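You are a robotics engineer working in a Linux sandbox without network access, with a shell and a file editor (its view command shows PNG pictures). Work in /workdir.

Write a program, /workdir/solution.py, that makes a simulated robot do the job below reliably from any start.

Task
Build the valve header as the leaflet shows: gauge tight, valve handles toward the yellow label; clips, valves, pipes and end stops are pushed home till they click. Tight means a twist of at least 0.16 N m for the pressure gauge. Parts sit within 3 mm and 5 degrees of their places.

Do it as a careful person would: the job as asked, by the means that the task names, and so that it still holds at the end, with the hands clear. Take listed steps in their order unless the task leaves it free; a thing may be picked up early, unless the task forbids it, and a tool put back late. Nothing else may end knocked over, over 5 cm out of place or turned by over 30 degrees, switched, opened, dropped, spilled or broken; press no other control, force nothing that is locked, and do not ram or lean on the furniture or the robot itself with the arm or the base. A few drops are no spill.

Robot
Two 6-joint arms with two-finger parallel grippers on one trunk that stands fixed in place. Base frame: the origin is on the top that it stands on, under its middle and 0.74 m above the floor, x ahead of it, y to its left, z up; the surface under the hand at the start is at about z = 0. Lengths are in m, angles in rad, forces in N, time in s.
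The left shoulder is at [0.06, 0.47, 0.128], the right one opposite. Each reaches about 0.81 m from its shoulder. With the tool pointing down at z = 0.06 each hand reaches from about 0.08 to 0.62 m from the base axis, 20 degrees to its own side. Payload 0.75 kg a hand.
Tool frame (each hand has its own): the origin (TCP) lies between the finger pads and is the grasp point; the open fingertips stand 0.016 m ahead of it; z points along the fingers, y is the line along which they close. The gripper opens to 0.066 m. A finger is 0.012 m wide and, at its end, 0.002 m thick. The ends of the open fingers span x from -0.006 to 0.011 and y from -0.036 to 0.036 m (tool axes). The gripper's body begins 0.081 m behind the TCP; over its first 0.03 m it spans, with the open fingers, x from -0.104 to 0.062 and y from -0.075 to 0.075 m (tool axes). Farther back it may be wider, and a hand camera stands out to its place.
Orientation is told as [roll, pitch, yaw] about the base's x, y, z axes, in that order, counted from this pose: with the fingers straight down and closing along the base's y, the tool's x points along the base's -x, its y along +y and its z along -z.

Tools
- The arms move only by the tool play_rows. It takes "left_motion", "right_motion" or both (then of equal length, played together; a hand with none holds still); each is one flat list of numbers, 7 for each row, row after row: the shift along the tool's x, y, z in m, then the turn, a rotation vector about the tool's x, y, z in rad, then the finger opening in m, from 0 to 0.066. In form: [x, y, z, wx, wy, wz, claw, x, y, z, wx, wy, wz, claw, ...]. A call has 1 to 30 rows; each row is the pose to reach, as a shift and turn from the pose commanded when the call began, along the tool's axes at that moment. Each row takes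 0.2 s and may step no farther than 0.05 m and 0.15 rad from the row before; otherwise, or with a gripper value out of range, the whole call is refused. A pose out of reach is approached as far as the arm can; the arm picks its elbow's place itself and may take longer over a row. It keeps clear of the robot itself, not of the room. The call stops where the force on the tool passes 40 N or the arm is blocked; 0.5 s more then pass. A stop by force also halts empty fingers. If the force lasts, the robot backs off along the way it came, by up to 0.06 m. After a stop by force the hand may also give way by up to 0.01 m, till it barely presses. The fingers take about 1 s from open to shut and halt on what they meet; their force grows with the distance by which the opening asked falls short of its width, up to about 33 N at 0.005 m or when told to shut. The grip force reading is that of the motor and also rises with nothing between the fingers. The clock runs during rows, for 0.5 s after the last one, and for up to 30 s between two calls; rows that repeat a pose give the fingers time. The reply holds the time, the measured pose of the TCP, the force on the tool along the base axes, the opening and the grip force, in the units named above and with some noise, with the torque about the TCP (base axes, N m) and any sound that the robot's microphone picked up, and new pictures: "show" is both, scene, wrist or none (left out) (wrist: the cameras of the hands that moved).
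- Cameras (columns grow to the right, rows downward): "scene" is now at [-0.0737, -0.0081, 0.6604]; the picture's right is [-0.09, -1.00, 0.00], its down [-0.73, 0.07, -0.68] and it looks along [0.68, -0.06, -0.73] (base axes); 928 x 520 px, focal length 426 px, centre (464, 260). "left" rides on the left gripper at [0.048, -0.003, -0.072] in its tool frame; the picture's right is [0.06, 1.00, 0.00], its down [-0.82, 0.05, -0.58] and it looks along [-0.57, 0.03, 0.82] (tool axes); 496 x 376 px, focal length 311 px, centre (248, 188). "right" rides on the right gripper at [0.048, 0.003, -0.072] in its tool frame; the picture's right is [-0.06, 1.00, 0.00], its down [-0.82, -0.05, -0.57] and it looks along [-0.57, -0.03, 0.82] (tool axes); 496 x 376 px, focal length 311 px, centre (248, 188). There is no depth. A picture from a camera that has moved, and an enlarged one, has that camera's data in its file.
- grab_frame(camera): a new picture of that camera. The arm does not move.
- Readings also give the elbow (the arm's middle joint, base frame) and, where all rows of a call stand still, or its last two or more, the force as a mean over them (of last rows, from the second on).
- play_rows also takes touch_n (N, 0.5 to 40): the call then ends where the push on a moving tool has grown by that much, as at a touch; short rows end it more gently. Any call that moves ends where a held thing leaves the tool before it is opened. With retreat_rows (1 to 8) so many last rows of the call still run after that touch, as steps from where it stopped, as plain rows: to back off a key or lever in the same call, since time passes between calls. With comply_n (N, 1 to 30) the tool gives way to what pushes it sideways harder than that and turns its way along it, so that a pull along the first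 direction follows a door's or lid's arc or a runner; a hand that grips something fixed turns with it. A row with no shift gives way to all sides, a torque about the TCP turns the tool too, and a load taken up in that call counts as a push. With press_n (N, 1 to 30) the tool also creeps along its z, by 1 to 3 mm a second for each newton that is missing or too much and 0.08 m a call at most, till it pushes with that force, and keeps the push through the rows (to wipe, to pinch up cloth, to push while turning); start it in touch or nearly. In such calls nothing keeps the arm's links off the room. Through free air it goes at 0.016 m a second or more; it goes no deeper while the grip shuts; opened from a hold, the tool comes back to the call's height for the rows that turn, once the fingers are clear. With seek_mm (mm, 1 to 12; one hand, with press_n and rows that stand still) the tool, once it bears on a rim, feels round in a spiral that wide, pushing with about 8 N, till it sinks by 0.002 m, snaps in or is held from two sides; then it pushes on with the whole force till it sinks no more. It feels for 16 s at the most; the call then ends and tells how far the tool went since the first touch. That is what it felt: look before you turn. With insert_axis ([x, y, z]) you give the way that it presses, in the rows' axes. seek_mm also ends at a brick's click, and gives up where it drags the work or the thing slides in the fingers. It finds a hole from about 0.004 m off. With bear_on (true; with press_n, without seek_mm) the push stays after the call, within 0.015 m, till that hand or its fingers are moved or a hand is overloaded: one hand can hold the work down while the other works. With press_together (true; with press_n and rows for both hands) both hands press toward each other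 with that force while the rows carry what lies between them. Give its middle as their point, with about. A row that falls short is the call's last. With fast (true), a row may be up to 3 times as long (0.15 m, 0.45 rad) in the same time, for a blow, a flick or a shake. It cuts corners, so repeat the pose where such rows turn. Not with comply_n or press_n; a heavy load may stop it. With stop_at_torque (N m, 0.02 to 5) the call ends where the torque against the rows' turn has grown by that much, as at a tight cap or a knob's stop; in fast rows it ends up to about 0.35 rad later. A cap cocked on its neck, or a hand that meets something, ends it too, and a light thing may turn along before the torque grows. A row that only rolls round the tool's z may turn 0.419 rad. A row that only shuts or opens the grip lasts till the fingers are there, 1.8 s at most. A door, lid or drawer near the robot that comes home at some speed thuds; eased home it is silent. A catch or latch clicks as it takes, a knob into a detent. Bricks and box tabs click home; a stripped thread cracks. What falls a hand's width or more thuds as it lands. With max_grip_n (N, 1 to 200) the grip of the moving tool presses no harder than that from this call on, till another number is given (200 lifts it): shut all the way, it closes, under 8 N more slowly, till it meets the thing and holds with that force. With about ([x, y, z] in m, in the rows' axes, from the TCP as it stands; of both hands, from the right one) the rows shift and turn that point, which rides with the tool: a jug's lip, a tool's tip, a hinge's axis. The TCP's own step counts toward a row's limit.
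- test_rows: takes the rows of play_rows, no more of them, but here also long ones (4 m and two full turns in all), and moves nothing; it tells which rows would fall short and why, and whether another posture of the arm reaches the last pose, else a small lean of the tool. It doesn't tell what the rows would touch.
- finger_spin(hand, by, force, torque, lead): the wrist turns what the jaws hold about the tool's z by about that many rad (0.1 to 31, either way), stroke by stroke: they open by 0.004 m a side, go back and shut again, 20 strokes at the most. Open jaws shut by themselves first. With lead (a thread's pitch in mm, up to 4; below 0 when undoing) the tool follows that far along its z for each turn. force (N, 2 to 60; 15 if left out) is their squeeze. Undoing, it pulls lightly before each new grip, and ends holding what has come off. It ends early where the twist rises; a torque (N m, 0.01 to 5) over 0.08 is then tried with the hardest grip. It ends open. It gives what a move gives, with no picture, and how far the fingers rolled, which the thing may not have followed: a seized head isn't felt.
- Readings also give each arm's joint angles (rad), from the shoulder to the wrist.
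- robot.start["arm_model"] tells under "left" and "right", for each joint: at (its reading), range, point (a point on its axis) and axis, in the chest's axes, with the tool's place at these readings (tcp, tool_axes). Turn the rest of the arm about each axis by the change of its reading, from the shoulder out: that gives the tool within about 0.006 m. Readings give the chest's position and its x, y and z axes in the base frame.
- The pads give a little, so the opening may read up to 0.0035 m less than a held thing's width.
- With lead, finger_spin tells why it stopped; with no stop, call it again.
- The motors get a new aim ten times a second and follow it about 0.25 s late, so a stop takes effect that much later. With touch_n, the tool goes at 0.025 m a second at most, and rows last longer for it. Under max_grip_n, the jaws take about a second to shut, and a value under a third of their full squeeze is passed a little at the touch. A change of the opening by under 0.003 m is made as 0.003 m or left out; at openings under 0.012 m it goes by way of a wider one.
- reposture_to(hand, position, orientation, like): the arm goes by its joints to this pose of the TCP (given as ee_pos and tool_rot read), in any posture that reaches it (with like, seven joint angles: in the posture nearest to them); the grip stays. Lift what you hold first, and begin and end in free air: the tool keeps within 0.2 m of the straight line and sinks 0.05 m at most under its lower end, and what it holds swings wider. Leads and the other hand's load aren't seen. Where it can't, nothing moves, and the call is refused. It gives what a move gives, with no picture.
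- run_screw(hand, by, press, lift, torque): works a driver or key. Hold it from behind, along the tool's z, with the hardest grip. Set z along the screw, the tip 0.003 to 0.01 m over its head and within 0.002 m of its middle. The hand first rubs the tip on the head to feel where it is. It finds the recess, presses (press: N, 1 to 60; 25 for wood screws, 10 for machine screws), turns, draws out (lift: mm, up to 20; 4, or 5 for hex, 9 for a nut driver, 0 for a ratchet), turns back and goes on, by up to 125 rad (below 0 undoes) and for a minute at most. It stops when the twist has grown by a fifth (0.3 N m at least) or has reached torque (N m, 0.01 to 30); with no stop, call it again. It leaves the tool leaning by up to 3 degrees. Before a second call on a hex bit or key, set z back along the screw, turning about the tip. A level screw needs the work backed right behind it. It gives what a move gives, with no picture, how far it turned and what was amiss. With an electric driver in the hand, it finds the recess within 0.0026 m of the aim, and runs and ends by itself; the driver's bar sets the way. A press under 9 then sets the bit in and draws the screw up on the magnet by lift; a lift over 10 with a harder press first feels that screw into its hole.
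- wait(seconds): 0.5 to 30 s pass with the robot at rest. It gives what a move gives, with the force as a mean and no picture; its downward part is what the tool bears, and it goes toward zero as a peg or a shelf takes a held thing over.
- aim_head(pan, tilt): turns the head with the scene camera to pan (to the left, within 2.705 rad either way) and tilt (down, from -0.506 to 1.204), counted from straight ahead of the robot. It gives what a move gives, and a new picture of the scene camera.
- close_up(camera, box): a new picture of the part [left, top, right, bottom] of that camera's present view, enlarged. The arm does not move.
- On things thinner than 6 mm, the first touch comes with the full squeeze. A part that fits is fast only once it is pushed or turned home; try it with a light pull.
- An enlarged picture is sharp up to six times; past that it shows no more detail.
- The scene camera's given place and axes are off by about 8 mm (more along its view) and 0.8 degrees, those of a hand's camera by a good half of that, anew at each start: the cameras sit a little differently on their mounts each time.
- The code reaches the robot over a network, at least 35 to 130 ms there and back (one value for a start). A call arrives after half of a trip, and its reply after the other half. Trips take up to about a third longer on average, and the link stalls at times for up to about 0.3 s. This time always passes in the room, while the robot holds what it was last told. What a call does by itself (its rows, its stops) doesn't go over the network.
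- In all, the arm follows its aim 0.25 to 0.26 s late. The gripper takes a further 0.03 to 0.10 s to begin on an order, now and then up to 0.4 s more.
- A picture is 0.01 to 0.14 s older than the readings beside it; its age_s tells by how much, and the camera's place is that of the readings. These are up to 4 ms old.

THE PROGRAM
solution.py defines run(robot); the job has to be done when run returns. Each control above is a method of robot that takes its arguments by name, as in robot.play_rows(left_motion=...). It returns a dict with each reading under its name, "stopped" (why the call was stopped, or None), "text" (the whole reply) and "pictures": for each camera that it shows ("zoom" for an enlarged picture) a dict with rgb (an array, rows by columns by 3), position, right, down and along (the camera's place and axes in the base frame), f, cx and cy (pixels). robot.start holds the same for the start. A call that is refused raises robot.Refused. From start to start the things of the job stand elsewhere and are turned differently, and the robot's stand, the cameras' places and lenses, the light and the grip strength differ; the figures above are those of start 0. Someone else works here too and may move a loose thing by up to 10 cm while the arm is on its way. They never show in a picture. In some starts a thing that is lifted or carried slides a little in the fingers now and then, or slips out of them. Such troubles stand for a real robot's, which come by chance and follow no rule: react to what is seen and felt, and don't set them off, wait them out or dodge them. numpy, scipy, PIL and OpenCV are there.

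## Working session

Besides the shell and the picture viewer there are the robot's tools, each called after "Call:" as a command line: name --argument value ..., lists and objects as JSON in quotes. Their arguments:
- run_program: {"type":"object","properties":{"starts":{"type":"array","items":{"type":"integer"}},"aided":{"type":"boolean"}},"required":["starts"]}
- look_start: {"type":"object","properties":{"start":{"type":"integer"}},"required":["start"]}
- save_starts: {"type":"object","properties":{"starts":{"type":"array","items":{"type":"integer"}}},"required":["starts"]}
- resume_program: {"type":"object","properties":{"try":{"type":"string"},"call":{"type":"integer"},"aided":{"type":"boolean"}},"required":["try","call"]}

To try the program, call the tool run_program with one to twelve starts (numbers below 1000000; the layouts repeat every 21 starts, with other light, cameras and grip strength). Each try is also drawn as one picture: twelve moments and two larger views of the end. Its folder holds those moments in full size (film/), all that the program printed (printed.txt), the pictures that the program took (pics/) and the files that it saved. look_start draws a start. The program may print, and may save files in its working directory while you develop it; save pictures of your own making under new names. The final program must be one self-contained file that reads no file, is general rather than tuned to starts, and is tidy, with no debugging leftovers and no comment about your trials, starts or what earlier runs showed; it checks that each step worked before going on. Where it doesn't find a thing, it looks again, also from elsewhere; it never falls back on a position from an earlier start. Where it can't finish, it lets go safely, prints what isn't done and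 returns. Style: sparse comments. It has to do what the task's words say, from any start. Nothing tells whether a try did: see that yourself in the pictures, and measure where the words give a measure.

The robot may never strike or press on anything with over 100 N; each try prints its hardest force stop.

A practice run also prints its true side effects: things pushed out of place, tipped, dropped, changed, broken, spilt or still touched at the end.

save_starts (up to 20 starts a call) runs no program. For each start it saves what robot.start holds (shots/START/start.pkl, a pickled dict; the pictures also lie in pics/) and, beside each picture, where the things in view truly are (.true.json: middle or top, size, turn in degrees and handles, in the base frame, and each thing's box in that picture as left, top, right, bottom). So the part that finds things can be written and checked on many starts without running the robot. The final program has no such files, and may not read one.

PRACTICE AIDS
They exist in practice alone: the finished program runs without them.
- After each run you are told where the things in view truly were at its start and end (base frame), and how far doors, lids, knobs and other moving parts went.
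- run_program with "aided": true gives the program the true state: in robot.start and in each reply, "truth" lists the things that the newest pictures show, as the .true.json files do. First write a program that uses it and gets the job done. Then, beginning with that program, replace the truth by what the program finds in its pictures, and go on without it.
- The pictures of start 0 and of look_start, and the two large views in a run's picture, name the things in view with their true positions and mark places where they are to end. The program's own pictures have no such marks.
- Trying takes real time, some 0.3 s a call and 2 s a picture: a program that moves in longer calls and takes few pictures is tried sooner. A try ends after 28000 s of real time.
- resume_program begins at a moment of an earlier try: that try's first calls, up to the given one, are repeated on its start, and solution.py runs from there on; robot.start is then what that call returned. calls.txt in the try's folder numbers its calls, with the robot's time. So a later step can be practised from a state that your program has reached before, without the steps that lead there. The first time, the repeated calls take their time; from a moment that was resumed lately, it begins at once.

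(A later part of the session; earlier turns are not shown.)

```bash
cd /workdir; cat src/a_geom.py src/b_parts.py
```

```text
"""Builds the valve header. Lengths are in mm, poses are 4 x 4 matrices."""
import itertools
from collections import namedtuple

import cv2
import numpy as np
from scipy.ndimage import gaussian_filter
from scipy.optimize import linprog
from scipy.sparse.csgraph import dijkstra
from scipy.spatial.distance import cdist
from scipy.spatial.transform import Rotation

PI = np.pi
DEG = PI / 180
X, Y, Z = np.eye(3)
RNG = np.random.default_rng(0)


# ---------------------------------------------------------------- geometry

def unit(v):
    return v / (np.linalg.norm(v, axis=-1, keepdims=True) + 1e-12)


def norm(v):
    return float(np.linalg.norm(v))


def rot(w):
    a = norm(w)
    if a < 1e-12:
        return np.eye(3)
    x, y, z = np.asarray(w) / a
    k = np.array([[0, -z, y], [z, 0, -x], [-y, x, 0]])
    return np.eye(3) + np.sin(a) * k + (1 - np.cos(a)) * k @ k


def rotvec(R):
    return Rotation.from_matrix(R[:3, :3]).as_rotvec()


def pose(p=(0, 0, 0), R=None):
    T = np.eye(4)
    T[:3, 3] = p
    if R is not None:
        T[:3, :3] = R
    return T


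def turn(w, about=(0, 0, 0)):
    R = rot(w)
    return pose(about - R @ about, R)


def inv(T):
    return pose(-T[:3, :3].T @ T[:3, 3], T[:3, :3].T)


def apply(T, P):
    return np.asarray(P, float) @ T[:3, :3].T + T[:3, 3]


def shifted(T, v):
    return pose(T[:3, 3] + v, T[:3, :3])


def gap(A, B):
    """Shift and turn, in base axes, that lead from A to B."""
    return B[:3, 3] - A[:3, 3], rotvec(B[:3, :3] @ A[:3, :3].T)


def nudged(T, v, w):
    return pose(T[:3, 3] + v, rot(w) @ T[:3, :3])


def blend(A, B, s):
    v, w = gap(A, B)
    return nudged(A, s * v, s * w)


def angle(a, b):
    return float(np.arccos(np.clip(unit(a) @ unit(b), -1, 1)))


def swing(a, b):
    """The least turn that takes direction a to direction b."""
    return unit(np.cross(a, b)) * angle(a, b)


def frame(z, x):
    z = unit(np.asarray(z, float))
    y = unit(np.cross(z, x))
    return np.c_[np.cross(y, z), y, z]


def heading(a):
    return np.array([np.cos(a), np.sin(a), 0])


# ---------------------------------------------------------------- solids

RED, BLUE, WHITE, BRASS, COPPER, BLACK, GREY, WOOD, PLAIN = range(9)
BOX, ROD, RING = range(3)


def box(x, y, z, stuff):
    lim = np.array([a if np.ndim(a) else (-a, a) for a in (x, y, z)], float)
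    lim.sort(axis=1)
    return BOX, np.eye(3), lim.mean(1), np.diff(lim)[:, 0] / 2, stuff


def slab(a, b, across, wide, thick, stuff):
    """A box from a to b that reaches by wide toward across; thick is its span along the third axis."""
    a, b = np.array(a, float), np.array(b, float)
    R = frame(b - a, across)
    _, _, c, half, _ = box((0, wide), thick, (0, norm(b - a)), stuff)
    return BOX, R, a + R @ c, half, stuff


def rod(r, z0, z1, stuff, at=(0, 0, 0), axis=Z, kind=ROD):
    R = frame(axis, Y if abs(axis[1]) < .9 else X)
    return kind, R, at + axis * (z0 + z1) / 2, np.array([r, r, abs(z1 - z0) / 2]), stuff


def ring(r, z, stuff, **place):
    """A circle that shows in pictures but has no body."""
    return rod(r, z, z, stuff, kind=RING, **place)


class Shape:
    """A set of boxes and cylinders."""

    def __init__(self, solids=(), arrays=None):
        self.arrays = arrays or [np.array(a) for a in zip(*solids)]
        self.kind, self.R, self.c, self.half, self.stuff = self.arrays
        self.marks = None

    def at(self, T):
        out = Shape(arrays=[self.kind, T[:3, :3] @ self.R, apply(T, self.c), self.half, self.stuff])
        out.marks = self.creases()
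        return out

    def only(self, keep):
        return Shape(arrays=[a[keep] for a in self.arrays])

    def __add__(self, other):
        if other is None:
            return self
        return Shape(arrays=[np.concatenate(p) for p in zip(self.arrays, other.arrays)])

    def local(self, P):
        return (P[None] - self.c[:, None]) @ self.R

    def distance(self, P):
        """Signed distance of each point from each solid."""
        L = self.local(P)
        q = np.abs(L) - self.half[:, None]
        k = self.kind != BOX
        q[k, :, 0] = np.hypot(L[k, :, 0], L[k, :, 1]) - self.half[k, :1]
        q[k, :, 1] = -1e3
        d = np.sqrt((np.maximum(q, 0) ** 2).sum(-1)) + np.minimum(q.max(-1), 0)
        d[self.kind == RING] = 1e3
        return d

    def gaps(self, P):
        """Signed distance of points, in an array of any shape, from the whole."""
        flat = P.reshape(-1, 3)
        return np.concatenate([self.distance(flat[i:i + 5000]).min(0) for i in range(0, len(flat), 5000)]).reshape(P.shape[:-1])

    def cast(self, eye, P, shrink=0.):
        """First solid on each ray from eye through P, and where (1 is at P)."""
        o = self.local(eye[None]).astype(np.float32)
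        d = ((P - eye) @ self.R + 1e-9).astype(np.float32)
        h = np.maximum(self.half - shrink, 1e-3)[:, None].astype(np.float32)
        a, b = (-h - o) / d, (h - o) / d
        lo, hi = np.minimum(a, b), np.maximum(a, b)
        t0 = np.maximum(np.maximum(lo[..., 0], lo[..., 1]), lo[..., 2])
        t1 = np.minimum(np.minimum(hi[..., 0], hi[..., 1]), hi[..., 2])
        k = self.kind == ROD
        o, d = o[k], d[k]
        A = d[..., 0] ** 2 + d[..., 1] ** 2
        mid = -(o[..., 0] * d[..., 0] + o[..., 1] * d[..., 1]) / A
        room = h[k, :, 0] ** 2 - (o[..., 0] * d[..., 1] - o[..., 1] * d[..., 0]) ** 2 / A
        span = np.where(room > 0, np.sqrt(np.abs(room) / A), -1)
        t0[k], t1[k] = np.maximum(t0[k], mid - span), np.minimum(t1[k], mid + span)
        t0[(t0 > t1) | (t0 < 0) | (self.kind == RING)[:, None]] = np.inf
        first = t0.argmin(0)
        return first, t0[first, np.arange(len(P))]

    def creases(self):
        """Points on the box edges and cylinder rims: solid, place in it, direction."""
        if self.marks is None:
            out = [(np.zeros(0, int), np.zeros((0, 3)), np.zeros((0, 3)))]
            for k, (kind, h) in enumerate(zip(self.kind, self.half)):
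                if kind == BOX:
                    for axis, s, t in itertools.product(range(3), (-1, 1), (-1, 1)):
                        u = np.roll([[v, s, t] for v in spread(h[axis])], axis, 1)
                        out.append((np.full(len(u), k), u, np.tile(np.eye(3)[axis], (len(u), 1))))
                    continue
                a = np.linspace(0, 2 * PI, int(np.clip(h[0] * 3, 16, 56)), endpoint=False)
                for s in (-1, 1)[:1 + (kind == ROD)]:
                    out.append((np.full(len(a), k), np.c_[np.cos(a), np.sin(a), 0 * a + s],
                                np.c_[-np.sin(a), np.cos(a), 0 * a]))
            self.marks = [np.concatenate(a) for a in zip(*out)]
        return self.marks

    def outline(self, eye):
        """The creases and the cylinders' flanks as seen from eye."""
        out = [self.creases()]
        for k in np.flatnonzero(self.kind == ROD):
            o = (eye - self.c[k]) @ self.R[k]
            ratio = self.half[k, 0] / (np.hypot(o[0], o[1]) + 1e-9)
            if ratio < 1:
                v = spread(self.half[k, 2])
                for a in np.arctan2(o[1], o[0]) + np.arccos(ratio) * np.array([-1, 1]):
                    out.append((np.full(len(v), k), heading(a) + np.outer(v, Z), np.tile(Z, (len(v), 1))))
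        return [np.concatenate(a) for a in zip(*out)]

    def near(self, p, reach):
        return self.only(self.distance(np.asarray(p, float)[None])[:, 0] < reach)

    def hulls(self):
        a = (np.arange(12) + .5) * PI / 6
        u = np.array([np.c_[np.cos(a), np.sin(a), 0 * a + s] for s in (-1, 1)]).reshape(1, -1, 3)
        u = np.where(self.kind[:, None, None] == BOX, np.sign(u), u)
        return self.c[:, None] + (u * self.half[:, None]) @ self.R.transpose(0, 2, 1)

    def points(self, k, u):
        return self.c[k] + np.einsum('nij,nj->ni', self.R[k], u * self.half[k])


def spread(half):
    n = int(np.clip(half if half < 16 else 12 + half / 4, 1, 50))
    return (np.arange(n) * 2 + 1) / n - 1


def join(shapes):
    shapes = [s for s in shapes if s is not None]
    return Shape(arrays=[np.concatenate(a) for a in zip(*(s.arrays for s in shapes))]) if shapes else None


# ---------------------------------------------------------------- the parts

BOARD_TOP, MOUNT_TOP, RAISED = 14., 30., 36.
BOARD_X, BOARD_Y = (-105., 225.), 350.
COLOURS = {'blue': BLUE, 'white': WHITE, 'red': RED}
HOLDER_X = {'blue': -55., 'white': 20., 'red': 95.}
SPIGOT_Y = {'blue': 32., 'white': -23., 'red': -78.}
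STUD_Y, SADDLE_Y = 86.3, 125.3


def board_shape():
    s = [box(BOARD_X, BOARD_Y, (-BOARD_TOP, 0), WOOD), rod(5, 0, 8, WOOD, np.array([175., 310, 0]))]
    for a in (-1, 1):
        s += [box((56 * a, 68 * a), 30, (0, 8.5), WOOD), box(30, (171 * a, 183 * a), (0, 8.5), WOOD)]
    for x in HOLDER_X.values():
        s += [rod(7, 0, 11, WOOD, np.array([x, -235, 0])), rod(15, 0, 17, WOOD, np.array([x, 235, 0]))]
    return Shape(s)


def mount_shape():
    s = [box(55, 170, (0, 16), WHITE), box((31, 51), 65, (15, 16.1), BRASS)]
    for y in (-SADDLE_Y, SADDLE_Y):
        span = (y - 12.3, y + 12.3)
        s.append(box(22.6, span, (16, 28), BLACK))
        for a in (-1, 1):
            s += [box((13.5 * a, 19.9 * a), span, (28, 53.5), BLACK), box((15.5 * a, 19.4 * a), span, (52.5, 55.5), BLACK)]
            s += [box((19.9 * a, 22.6 * a), (y + 10.6 * b, y + 12.3 * b), (28, 50.5), BLACK) for b in (-1, 1)]
    return Shape(s)


def header_shape():
    s = [box(12.7, 140, 12.7, BRASS), rod(11.7, -168, -150, BRASS, axis=Y), rod(6.9, 12.7, 24.5, BRASS, STUD_Y * Y)]
    for a in (-1, 1):
        s += [box(16, (140 * a, 149 * a), 14.8, BRASS), box(14.8, (140 * a, 149 * a), 16, BRASS),
              box(14.8, (145 * a, 150 * a), 14.8, BRASS)]
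    for y in SPIGOT_Y.values():
        s += [rod(10.3, 12.7, 16, BRASS, y * Y), rod(7.9, 16, 32, COPPER, y * Y), rod(6.9, 31, 33, COPPER, y * Y)]
    return Shape(s)


def clip_shape():
    return Shape([box(22.35, 9.8, (13, 18.5), GREY)] + [box((20 * a, 22.8 * a), 9.8, (0, 13), GREY) for a in (-1, 1)])


def gauge_shape():
    return Shape([rod(10.7, 0, 15.5, BRASS), rod(5.4, 15.5, 21, BRASS), rod(25, -8.5, 12, BLACK, 45 * Z, X),
                  rod(23, -10.5, -8, BLACK, 45 * Z, X), rod(23, 11, 12.2, PLAIN, 45 * Z, X)])


def valve_shape(c):
    return Shape([rod(12, .7, 16.8, c), rod(11.3, 0, 1, c), rod(11.3, 16.8, 43.8, BRASS), rod(12, 43.8, 61.3, c),
                  rod(11.3, 61, 62, c), rod(4.8, 10, 19, BRASS, 30 * Z, X), box((18.3, 25), 5.1, (12.6, 47.2), c),
                  ring(7.8, 0, c), ring(7.8, 62, c)])


def handle_shape(c):
    """The valve's handle with its rounded edges."""
    edges = [rod(2, 18, 24.2, c, np.array([0, y, z]), X) for y in (-3, 3) for z in (15, 45)]
    return Shape([rod(4.6, 10, 18, BRASS, 30 * Z, X), box((17.1, 25.1), 3.3, (14.5, 45.5), c), box((18, 24.2), 5, (15, 45), c)] + edges)


def pipe_shape(c):
    return Shape([rod(8, 0, 85, c), ring(5.7, 0, c), ring(5.7, 85, c)])


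def stop_shape(c):
    return Shape([rod(12, .5, 3.5, c), rod(12, 3.5, 7.8, PLAIN), rod(12, 7.8, 16, c), rod(12, 16, 19.8, c),
                  rod(10, 19.8, 22, c), ring(8, .5, c)])


def leaflet_shape():
    """The leaflet on its stand, with the stand's two ribs and the shade between them."""
    ribs = [slab([-87, y, 4], [-28, y, 215], X, 2, 1, PLAIN) for y in (-126, 126)]
    return Shape([slab([95, 0, 8], [-55, 0, 265], X, -3, (-210, 210), WHITE), box((-97, 90), 210, (0, 4), PLAIN),
                  box((-25, 85), 125, (4, 4.3), BLACK)] + ribs)


def tray_shape():
    walls = [box(*spans, (0, 26), RED) for a in (-1, 1) for spans in (((56 * a, 60 * a), 60), (60, (56 * a, 60 * a)))]
    return Shape([box(60, 60, (0, 3), RED)] + walls)


BOARD, MOUNT, LEAFLET, TRAY = board_shape(), mount_shape(), leaflet_shape(), tray_shape()
FLIP = turn(PI * Z)
UPEND = {'valve': turn(PI * X, 31 * Z), 'pipe': turn(PI * X, 42.5 * Z)}
LOOKALIKE = {'valve': UPEND['valve'], 'gauge': turn(PI * Z, .4 * X)}


class Part:
    """A loose thing: its shape, the ways it can lie (ups), and the turns that leave it looking the same (twins)."""

    def __init__(self, name, shape, middle, ups, twins=(), colour=None):
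        self.name, self.shape, self.middle, self.colour = name, shape, np.array(middle, float), colour
        self.kind = name.split()[-1]
        self.weight = {'header': 5.3, 'gauge': .7, 'valve': .4}.get(self.kind, .1)
        self.round = self.kind in ('pipe', 'stop')
        self.twins = np.array([np.eye(4)] + list(twins))
        self.stuffs = [s for s in np.unique(shape.stuff) if s < WOOD]
        P = np.concatenate([shape.points(*shape.outline(d * 1e4)[:2]) for d in (X, Y, X + Y, X - Y)])
        tips = (P @ np.r_[np.eye(3), -np.eye(3)].T).argmax(0)
        self.skin = P[np.r_[np.unique(np.round(P / 3.5), axis=0, return_index=True)[1], tips]]
        self.radius = np.linalg.norm(self.skin - self.middle, axis=1).max()
        self.rests = []
        for up in ups:
            R = frame(up, Z if abs(up[2]) < .9 else X).T
            self.rests.append(pose(np.r_[-(R @ self.middle)[:2], -(P @ R[2]).min()], R))
        self.T, self.last, self.hints, self.missed = None, None, [], []
        self.home, self.set_in, self.lead = False, 0, 0.
        self.used, self.failed = [], []

    def forget(self):
        self.last, self.T = self.last if self.T is None else self.T, None

    def doubt(self):
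        """Forgets the pose; from now on only a sure sighting counts at this place."""
        self.missed.append(self.centre())
        self.forget()

    def foot(self, T):
        return apply(T, self.skin)[:, 2].min()

    def lean(self, T):
        """The turn that takes a pose to the nearest way of lying on a level top."""
        turns = np.r_[self.twins, [LOOKALIKE.get(self.kind, np.eye(4))]]
        ups = np.concatenate([(rest @ turns)[:, 2, :3] for rest in self.rests]) @ T[:3, :3].T
        return swing(ups[ups[:, 2].argmax()], Z)

    def centre(self, T=None):
        return apply(self.T if T is None else T, self.middle)

    def lying(self, step, both_ends=False):
        """Its poses on a level top, with the middle over the origin."""
        out = []
        upended = [rest @ UPEND[self.kind] for rest in self.rests if both_ends and self.kind == 'valve']
        for rest in self.rests + upended:
            whole = step if self.round and abs(rest[2, 2]) > .9 else 180 if self.kind == 'clip' and rest[2, 2] else 360
            out += [turn(a * DEG * Z) @ rest for a in np.arange(0, whole, step)]
        return out


def make_parts():
    spins = [turn(a * DEG * Z) for a in range(15, 360, 15)]
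    upended = [UPEND['pipe'] @ A for A in [np.eye(4)] + spins]
    parts = [Part('header', header_shape(), (0, -3, 0), (Z, X, -X))]
    for colour, c in COLOURS.items():
        parts.append(Part(colour + ' pipe', pipe_shape(c), 42.5 * Z, (Z, X), spins + upended, colour))
    for colour, c in COLOURS.items():
        parts.append(Part(colour + ' valve', valve_shape(c), (2, 0, 31), ((-.28, .96, 0), Z), (), colour))
    parts.append(Part('gauge', gauge_shape(), 38 * Z, (Z, X, -X)))
    for which in ('first', 'second'):
        parts.append(Part(which + ' clip', clip_shape(), 12 * Z, (Z, -Z, Y, X), [FLIP]))
    for colour, c in COLOURS.items():
        parts.append(Part(colour + ' stop', stop_shape(c), 11 * Z, (Z, -Z, X), spins, colour))
    return parts
```

```bash
cd /workdir; cat src/c_vision.py src/d_arm.py
```

```text
# ---------------------------------------------------------------- pictures

def ramp(v, lo, hi):
    return np.clip((v - lo) / (hi - lo), 0, 1)


def exposure(rgb):
    """How bright the plywood and the table top are in a picture; where the plywood glares, its blue tells."""
    r, g, b = rgb[::4, ::4].reshape(-1, 3).T + .005
    wood = (np.abs(g / r - .88) < .05) & (np.abs(b / r - .68) < .1) & (r > .3)
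    glare = (r > .99) & (g > .9) & (np.abs(b / g - .82) < .09)
    table = (g / r > 1.05) & (g / r < 1.3) & (np.abs(b / g - 1) < .07) & (g > .3)
    levels = np.r_[g[wood & ~glare], b[glare] / .773, g[table] / .92]
    return np.percentile(levels, 60) if len(levels) > .04 * len(g) else .72


def stuff_maps(rgb):
    """How much each pixel looks like each material, from 0 to 1."""
    rgb = cv2.GaussianBlur(rgb, (0, 0), .8)
    h, s, v = cv2.split(cv2.cvtColor(rgb, cv2.COLOR_RGB2HSV))
    r, g, b = cv2.split(cv2.GaussianBlur(rgb, (0, 0), 1.) + .02)
    h = np.where(h > 300, h - 360, h)
    lit, dull = ramp(v * s, .03, .09), ramp(v * s, .16, .09)
    level = float(exposure(rgb))
    shade, tint = v / level, min(1 - .773 * level, .32)
    green, cool = np.clip(np.log(g * g / r / b) / 2, .005, .06), np.log(b / r)
    return {
        RED: ramp(s, .45, .62) * ramp(h, 16, 9) * ramp(h, -40, -25) * lit,
        BLUE: ramp(s, .35, .52) * ramp(h, 195, 205) * ramp(h, 260, 245) * lit,
        WHITE: ramp(s / tint, .78, .44) * ramp(v, .38, .65) * ramp(r / g, .92, .98),
        BRASS: np.maximum(ramp(s, .54, .7) * ramp(h, 27, 33) * (1 - dull), ramp(v, .88, .95) * ramp(h, 43, 47) * ramp(s, .25, .36)) * ramp(h, 68, 58),
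        COPPER: ramp(s, .54, .7) * ramp(h, 8, 14) * ramp(h, 33, 27) * (1 - dull),
        BLACK: ramp(shade, .55, .32) * dull,
        GREY: ramp(shade + 7.5 * (green - .035) + .3 * ramp(cool, .02, -.1), .85, .62) * dull * ramp(v, .97, .87),
    }


def sample(image, uv):
    uv = uv.astype(np.float32)
    return cv2.remap(image, uv[..., 0], uv[..., 1], cv2.INTER_LINEAR, borderMode=cv2.BORDER_REPLICATE)


def white_balance(rgb):
    """Gains that make the palest things about white and give the plywood its usual tint, as far as it does not glare."""
    c = rgb[::3, ::3].reshape(-1, 3) + 1e-3
    gain = np.array([1, 1, .95]) / np.median(c[c.min(1) >= np.percentile(c.min(1), 90)], 0)
    r, g, b = (c * gain).T
    g, b = g / r, b / r
    wood = (r > .4) & (b > .5) & (b < .86) & (g < 1.03) & (g / b > 1.15) & (g / b < 1.45)
    sound = wood & (c.max(1) < 250)
    if sound.mean() > .02:
        gain *= [1, .88 / np.median(g[sound]), .68 / np.median(b[sound])]
    return (gain / gain.min()) ** ramp((sound.sum() + 1) / (wood.sum() + 1), .15, .5)


def camera_pose(picture):
    return pose(np.array(picture['position']) * 1e3, frame(picture['along'], picture['right']))


class View:
    """A picture with its camera; T is the camera's pose in the frame that is fitted in."""

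    def __init__(self, picture, gain=1.):
        self.raw, self.gain, self.f = picture['rgb'], gain, picture['f']
        self.centre = np.array([picture['cx'], picture['cy']]) - .5
        self.size = np.array(self.raw.shape[1::-1])
        self.T = self.told = camera_pose(picture)
        rgb = self.rgb()
        self.stuff = {stuff: np.uint8(255 * m + .5) for stuff, m in stuff_maps(rgb).items()}
        self.smooth = cv2.GaussianBlur(np.sqrt(rgb + .02), (0, 0), .9)
        gx, gy = (cv2.Sobel(self.smooth, -1, a, 1 - a, scale=1 / 8) for a in (1, 0))
        xx, yy, xy = ((a * b).sum(-1) for a, b in ((gx, gx), (gy, gy), (gx, gy)))
        self.lines = np.int8(np.round(127 * np.dstack([xx - yy, 2 * xy]) / (xx + yy + 4e-4)[..., None]))
        self.fields = {}

    def rgb(self):
        return np.minimum(self.raw * np.float32(self.gain / 255.), 1)

    def map(self, stuff):
        return self.lines / np.float32(127) if stuff is None else self.stuff[stuff] / np.float32(255)

    @property
    def eye(self):
        return self.T[:3, 3]

    def project(self, P):
        L = (P - self.eye) @ self.T[:3, :3]
        return self.centre + self.f * L[..., :2] / np.maximum(L[..., 2:], 1)

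    def depth(self, P):
        return (P - self.eye) @ self.T[:3, 2]

    def rays(self, uv):
        d = (np.asarray(uv, float) - self.centre) / self.f
        return d @ self.T[:3, :2].T + self.T[:3, 2]

    def on_level(self, uv, z):
        d = self.rays(uv)
        return self.eye + d * (z - self.eye[2]) / d[..., 2:]

    def inside(self, uv, margin=3):
        return ((uv > margin) & (uv < self.size - 1 - margin)).all(-1)

    def paint(self, shape, scale):
        """The pixels that a shape covers, in the picture shrunk by scale."""
        mask = np.zeros(np.round(self.size[::-1] / scale).astype(int), np.uint8)
        for P in shape.hulls():
            if self.depth(P).min() > 5:
                uv = np.clip((self.project(P) + .5) / scale - .5, -1e4, 1e4)
                cv2.fillConvexPoly(mask, cv2.convexHull(np.round(uv * 4).astype(np.int32)), 1, shift=2)
        return mask

    def learn(self, stuff, shape, hidden):
        """Makes a material's map anew, from the colours within and round about a shape that is made of it."""
        body, free = self.paint(shape, 1), self.paint(hidden, 1) == 0
        depth = np.subtract(*(cv2.distanceTransform(m, cv2.DIST_L2, 3) for m in (body, 1 - body))) / np.sqrt(body.sum() + 1)
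        r, g, b = cv2.split(2 * np.log(cv2.GaussianBlur(self.smooth, (0, 0), 1.)))
        bins = tuple(np.clip(v + 20, 0, 39).astype(int) for v in (g * 12 + 19, (g - (r + b) / 2) * 130, (b - r) * 35))
        odds = []
        for zone in (free & (depth > .12), free & (depth < -.15) & (depth > -.6)):
            counts = np.zeros((40,) * 3)
            np.add.at(counts, tuple(a[zone] for a in bins), 1 / (zone.sum() + 1))
            odds.append(gaussian_filter(counts, (1.5, .8, .8)))
        share = (odds[0] / (odds[0] + odds[1] + 2e-5))[bins]
        self.stuff[stuff] = np.uint8(255 * ramp(share, .55, .9))
        self.fields = {key: field for key, field in self.fields.items() if key[0] != stuff}

    def field(self, stuff, blur, uv):
        """Slope of a material's map, or doubled edge direction, about 1 on a clean edge."""
        k = 1 if blur < 3 else 2 if blur < 6 else 4
        if (stuff, blur) not in self.fields:
            m = cv2.GaussianBlur(cv2.resize(self.map(stuff), None, fx=1 / k, fy=1 / k, interpolation=cv2.INTER_AREA), (0, 0), blur / k)
            if stuff is not None:
                m = np.dstack([cv2.Sobel(m, -1, a, 1 - a) for a in (1, 0)])
            scale = .5 + blur / 2 if stuff is None else (blur + .3) * 2.5 / 8 / k
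            self.fields[stuff, blur] = np.int16(4096 * scale * m)
        return sample(self.fields[stuff, blur], (uv + .5) / k - .5) / np.float32(4096)


class Edges:
    """The visible edge points of a shape in a view, with the material on either side."""

    def __init__(self, view, shape, others=None, most=500):
        self.view = view
        k, u, d = shape.outline(view.eye)
        P = shape.points(k, u)
        keep = np.flatnonzero(view.inside(view.project(P)) & (view.depth(P) > 15))
        keep = keep[shape.cast(view.eye, P[keep], .08)[1] > 1 - .4 / view.depth(P[keep])]
        if len(keep) > 1.5 * most:
            keep = keep[np.linspace(0, len(keep) - 1, int(1.5 * most)).astype(int)]
        k, u, d, P = k[keep], u[keep], d[keep], P[keep]
        uv, z = view.project(P), view.depth(P)
        t = view.project(P + .1 * np.einsum('nij,nj->ni', shape.R[k], d)) - uv
        n = unit(np.c_[-t[:, 1], t[:, 0]])
        good = np.linalg.norm(t, axis=1) * z / view.f > .02
        whole = shape + others
        sides = []
        for s in (-1, 1):
            first, far = whole.cast(view.eye, view.eye + view.rays(uv + 2 * s * n) * z[:, None])
            sides.append(np.where(np.isfinite(far), whole.stuff[first], -1))
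            good &= ~((first >= len(shape.kind)) & (far < 1 - 6 / z))
        self.k, self.u, self.P, self.uv, self.z, self.n = (a[good] for a in (k, u, P, uv, z, n))
        self.behind, self.ahead = sides[0][good], sides[1][good]
        self.border = self.behind != self.ahead
        self.count = len(self.P)

    def slope(self, about):
        """Pixel shift of each point for a shift and a turn of the shape about a point."""
        R = self.view.T[:3, :3]
        xy = (self.uv - self.view.centre) / self.view.f
        J = (R.T[None, :2] - xy[..., None] * R[:, 2]) * (self.view.f / self.z)[:, None, None]
        return np.concatenate([J, np.cross((self.P - about)[:, None], J)], -1)

    def support(self, uv, blur, pick=slice(None)):
        """How well the picture shows these edges at the places uv (points by tries by 2)."""
        n, behind, ahead = self.n[pick], self.behind[pick], self.ahead[pick]
        n = n.astype(np.float32)[:, None]
        e = self.view.field(None, blur, uv)
        plain = e[..., 0] * (n[..., 0] ** 2 - n[..., 1] ** 2) + e[..., 1] * 2 * n[..., 0] * n[..., 1]
        out = .4 * np.clip(plain, -.3, 1)
        signed, count = np.zeros_like(out), np.zeros((len(out), 1), np.float32)
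        for stuff in self.view.stuff:
            sign = (ahead == stuff).astype(np.float32) - (behind == stuff)
            i = np.flatnonzero(sign)
            if len(i):
                g = self.view.field(stuff, blur, uv[i])
                signed[i] += sign[i, None] * (g[..., 0] * n[i, :, 0] + g[..., 1] * n[i, :, 1])
                count[i] += 1
        return out + .6 * np.clip(signed / np.sqrt(np.maximum(count, 1)), -.5, 1)

    def measure(self, reach):
        """Offset along the normal to the likeliest edge near each point, and its weight."""
        steps = np.arange(-np.ceil(reach) - 1, np.ceil(reach) + 1.1, .5)
        uv = self.uv[:, None] + steps[:, None] * self.n[:, None]
        colour = sample(self.view.smooth, uv)
        g = np.linalg.norm(colour[:, 2:] - colour[:, :-2], axis=-1)
        fit = np.maximum(self.support(uv[:, 2:-2], 1.5), 0)
        mid = g[:, 1:-1]
        merit = fit * mid / (mid + .02) * ((mid >= g[:, 2:]) & (mid >= g[:, :-2]))
        i = (merit * np.exp(-(steps[2:-2] / reach) ** 2)).argmax(1)
        j = np.arange(self.count)
        a, b, c = g[j, i], g[j, i + 1], g[j, i + 2]
        return steps[i + 2] + .25 * np.clip((c - a) / (2 * b - a - c + 1e-9), -1, 1), merit[j, i]


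def leeway(shift, spin, axes=np.eye(3)):
    """Six columns that span the likely shifts (mm) and turns (degrees) along the given axes."""
    S = np.zeros((6, 6))
    S[:3, :3] = axes[:3, :3] * shift
    S[3:, 3:] = axes[:3, :3] * spin * DEG
    return S


def moved_cov(cov, by):
    """A covariance of shift and turn, told for a point that lies by so much from the present one."""
    A = np.eye(6)
    A[:3, 3:] = np.cross(np.eye(3), by).T
    return A @ cov @ A.T


class Fit:
    """Pose of a shape from its edges in one or more views, starting from a guess T and a leeway."""

    def __init__(self, views, shape, T, S, others=None, about=(0, 0, 0), search=True, tries=500):
        self.views, self.shape, self.others, self.S = views, shape, others, S
        self.start, self.about = T, apply(T, about)
        self.x = np.zeros(6)
        self.score, self.count, self.explained, self.cov = 0., 0, 0., S @ S.T
        if search:
            self.search(tries)
        self.refine((5, 3, 2, 1.5) if search else (7, 4, 2.5, 1.5))

    @property
    def T(self):
        m = self.S @ self.x
        return shifted(turn(m[3:], self.about), m[:3]) @ self.start

    def edges(self, most=500):
        shape = self.shape.at(self.T)
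        found = [Edges(v, shape, self.others, most) for v in self.views]
        pivot = self.about + (self.S @ self.x)[:3]
        return [(e, e.slope(pivot) @ self.S) for e in found if e.count]

    def search(self, tries):
        swarm, shrink = None, 1.
        for blur in (12, 6, 6, 3, 3, 1.5):
            seen = self.edges(130)
            if not seen:
                return
            J = np.concatenate([j for _, j in seen])
            size = np.sqrt((J ** 2).sum(1).mean(0)) + 1e-6
            if swarm is None:
                if blur > 3 and size.max() < 1.2 * blur:
                    continue
                swarm = RNG.normal(size=(3 * tries, 6))
            else:
                jitter = RNG.normal(size=(tries, 6)) * np.minimum(.7 * blur / size, shrink)
                jitter[:len(swarm)] = 0
                swarm = np.resize(swarm, (tries, 6)) + jitter
            shrink *= .7
            score = 0
            for e, j in seen:
                uv = e.uv[:, None] + (j @ (swarm - self.x).T).transpose(0, 2, 1)
                score = score + e.support(uv, blur).sum(0)
            score = score / len(J) - .004 * (swarm ** 2).sum(1)
            swarm = swarm[np.argsort(-score)[:tries // 12]]
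            self.x = swarm[0].copy()

    def refine(self, reaches):
        for reach in reaches:
            seen = self.edges()
            if not seen:
                self.score, self.count, self.explained = 0., 0, 0.
                return
            J = np.concatenate([np.einsum('ni,nij->nj', e.n, j) for e, j in seen])
            off, merit = (np.concatenate(a) for a in zip(*(e.measure(reach) for e, _ in seen)))
            step = np.zeros(6)
            for _ in range(5):
                miss = off - J @ step
                w = merit / (1 + (miss / (reach / 2.5)) ** 2) ** 2 * min(1, 150 / len(J))
                H = J.T @ (w[:, None] * J) + np.eye(6)
                step = np.linalg.solve(H, J.T @ (w * off) - self.x)
            self.x = self.x + step
        hit = merit * np.exp(-(miss / 1.5) ** 2)
        border = np.concatenate([e.border for e, _ in seen])
        self.count = int(border.sum())
        self.score = float(hit.sum() / (self.count + .4 * (len(J) - self.count) + 10))
        self.cov = self.S @ np.linalg.inv(H) @ self.S.T
        crowd = np.concatenate([np.exp(-cdist(e.uv, e.uv, 'sqeuclidean') / 100).sum(1) for e, _ in seen])
        self.explained = float(((hit - .08) / crowd).sum())


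# ---------------------------------------------------------------- arm model

LEFT, RIGHT = -1, 1
BENT = 1.02
LOW = np.array([-3., -1.78, .26, -3., .22, -3.])
HIGH = np.array([3., 1.19, 3.1, 3., 2.1, 3.])
FLANGE = np.array([[0, 0, 1.], [0, 1, 0], [-1, 0, 0]])
DOWN = np.diag([-1., 1, -1])
UPPER, FORE, TOOL = np.array([60., 0, 300]), 300., 199.7
OPEN = 66.


def shoulder(side):
    return np.array([60., -470 * side, 128])


def stretch(side, p):
    return np.linalg.norm((p - shoulder(side))[..., :2], axis=-1)


def spin(axis, a):
    R = np.zeros(np.shape(a) + (3, 3))
    i, j = (axis + 1) % 3, (axis + 2) % 3
    R[..., axis, axis] = 1
    R[..., i, i] = R[..., j, j] = np.cos(a)
    R[..., j, i], R[..., i, j] = np.sin(a), -np.sin(a)
    return R


def links(side, q):
    """Tool pose, wrist and elbow for joint angles (one set or many)."""
    q = np.moveaxis(q, -1, 0)
    A = spin(2, side * q[0]) @ spin(1, q[1])
    B = A @ spin(1, q[2] - PI / 2)
    C = B @ spin(0, side * q[3]) @ spin(1, q[4]) @ spin(0, side * q[5])
    elbow = shoulder(side) + A @ UPPER
    wrist = elbow + B[..., 0] * FORE
    T = np.zeros(C.shape[:-2] + (4, 4))
    T[..., :3, :3], T[..., :3, 3], T[..., 3, 3] = C @ FLANGE, wrist + C[..., 0] * TOOL, 1
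    return T, wrist, elbow


def forward(side, q):
    return links(side, q)[0]


def inverse(side, T):
    """Joint angles for tool poses, and by how much the stretched arm falls short."""
    C = T[..., :3, :3] @ FLANGE.T
    w = T[..., :3, 3] - C[..., 0] * TOOL - shoulder(side)
    a, r = np.arctan2(w[..., 1], w[..., 0]), np.hypot(w[..., 0], w[..., 1])
    d, upper = np.hypot(r, w[..., 2]), norm(UPPER)
    up = np.arctan2(w[..., 2], r) + np.arccos(np.clip((upper ** 2 + d ** 2 - FORE ** 2) / (2 * upper * d), -1, 1))
    rise = np.arctan2(w[..., 2] - upper * np.sin(up), r - upper * np.cos(up))
    q1 = PI / 2 - up - np.arctan2(UPPER[0], UPPER[2])
    M = np.swapaxes(spin(2, a) @ spin(1, -rise), -1, -2) @ C
    q = np.stack([side * a, q1, PI / 2 - q1 - rise, side * np.arctan2(M[..., 1, 0], -M[..., 2, 0]),
                  np.arccos(np.clip(M[..., 0, 0], -1, 1)), side * np.arctan2(M[..., 0, 1], M[..., 0, 2])], -1)
    return q, np.maximum(d - upper - FORE, 0)


def jacobian(side, q):
    T = forward(side, q + 1e-5 * np.eye(7, 6, -1))
    return np.array([np.r_[gap(T[0], t)] for t in T[1:]]).T * 1e5


def finger_shape(opening, filled=True):
    s = []
    for a in (-1, 1):
        y = a * opening / 2
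        s += [box((-1.9, 7.8), (y, y + 1.37 * a), (12, 15), BLACK),
              slab([-1.9, y, 15], [-21.2, y + 5.4 * a, -38.5], X, 6, (0, -1.2 * a), BLACK),
              slab([7.8, y + 1.37 * a, 15], [16.4, y + 21.2 * a, -28.5], -X, 6, (0, -1.2 * a), BLACK)]
        if filled:
            for b in (6, 14, 24, 36, 50, 66):
                span = (y + a * (.1 * b + 1), y + a * min(1 + .45 * b, 25))
                s.append(box((max(-1 - .36 * b, -25), 7 + .25 * b), span, (15 - b, 7 - 1.15 * b), BLACK))
    return Shape(s)


GRIPPER = Shape([box(20, 75, (-101, -81), BLACK), box((-40, 25), 22, (-135, -101), BLACK), box((44, 60), 8, (-88, -73), BLACK),
                 box((-115, -40), 21, (-130, -90), BLACK), box(25, 30, (-210, -135), BLACK)])


def hand_balls():
    """Balls that fill the hand: place in the tool's axes, share of the opening along y, radius."""
    out = []
    for s, b in itertools.product((-1, 1), (1, 5, 10, 16, 23, 31, 41, 53, 67, 82)):
        inner, outer = .08 * b, min(1.6 + .45 * b, 26)
        r = (outer - inner) / 2
        for x in np.linspace(max(-2 - .36 * b, -27) + .8 * r, min(8 + .25 * b, 27) - .8 * r, 3):
            out.append((x, s * (inner + r), 15.5 - b, s / 2, r))
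    out += [(x, y, -91, 0, 15) for x in (-11, 11) for y in np.linspace(-66, 66, 7)]
    out += [(x, 0, z, 0, r) for x, z, r in ((52, -79, 13), (36, -88, 11), (5, -116, 28), (-25, -116, 28), (-60, -112, 24),
                                            (-93, -108, 30), (0, -148, 34), (0, -175, 36), (0, -200, 44))]
    return np.array(out)


HAND = hand_balls()
RADII = np.r_[HAND[:, 4], [46, 40, 36, 36, 36, 40, 52], [34, 25, 25, 25, 40]]
WARY = np.r_[np.clip((15 - HAND[:, 2]) / 16, 0, 8), [10] * 12]


def hand_points(T, opening):
    P = HAND[:, :3] + np.multiply.outer(opening, np.outer(HAND[:, 3], Y))
    return P @ np.swapaxes(T[..., :3, :3], -1, -2) + T[..., None, :3, 3]


def arm_points(side, q, opening):
    T, wrist, elbow = links(side, q)
    fore = [wrist + (elbow - wrist) * s for s in np.linspace(1 / 7, 1, 7)]
    along = (spin(2, side * q[..., 0]) @ spin(1, q[..., 1]))[..., 2]
    upper = [shoulder(side) + along * s for s in (90, 135, 180, 225, 280)]
    return np.concatenate([hand_points(T, opening), np.stack(fore + upper, -2)], -2)
```

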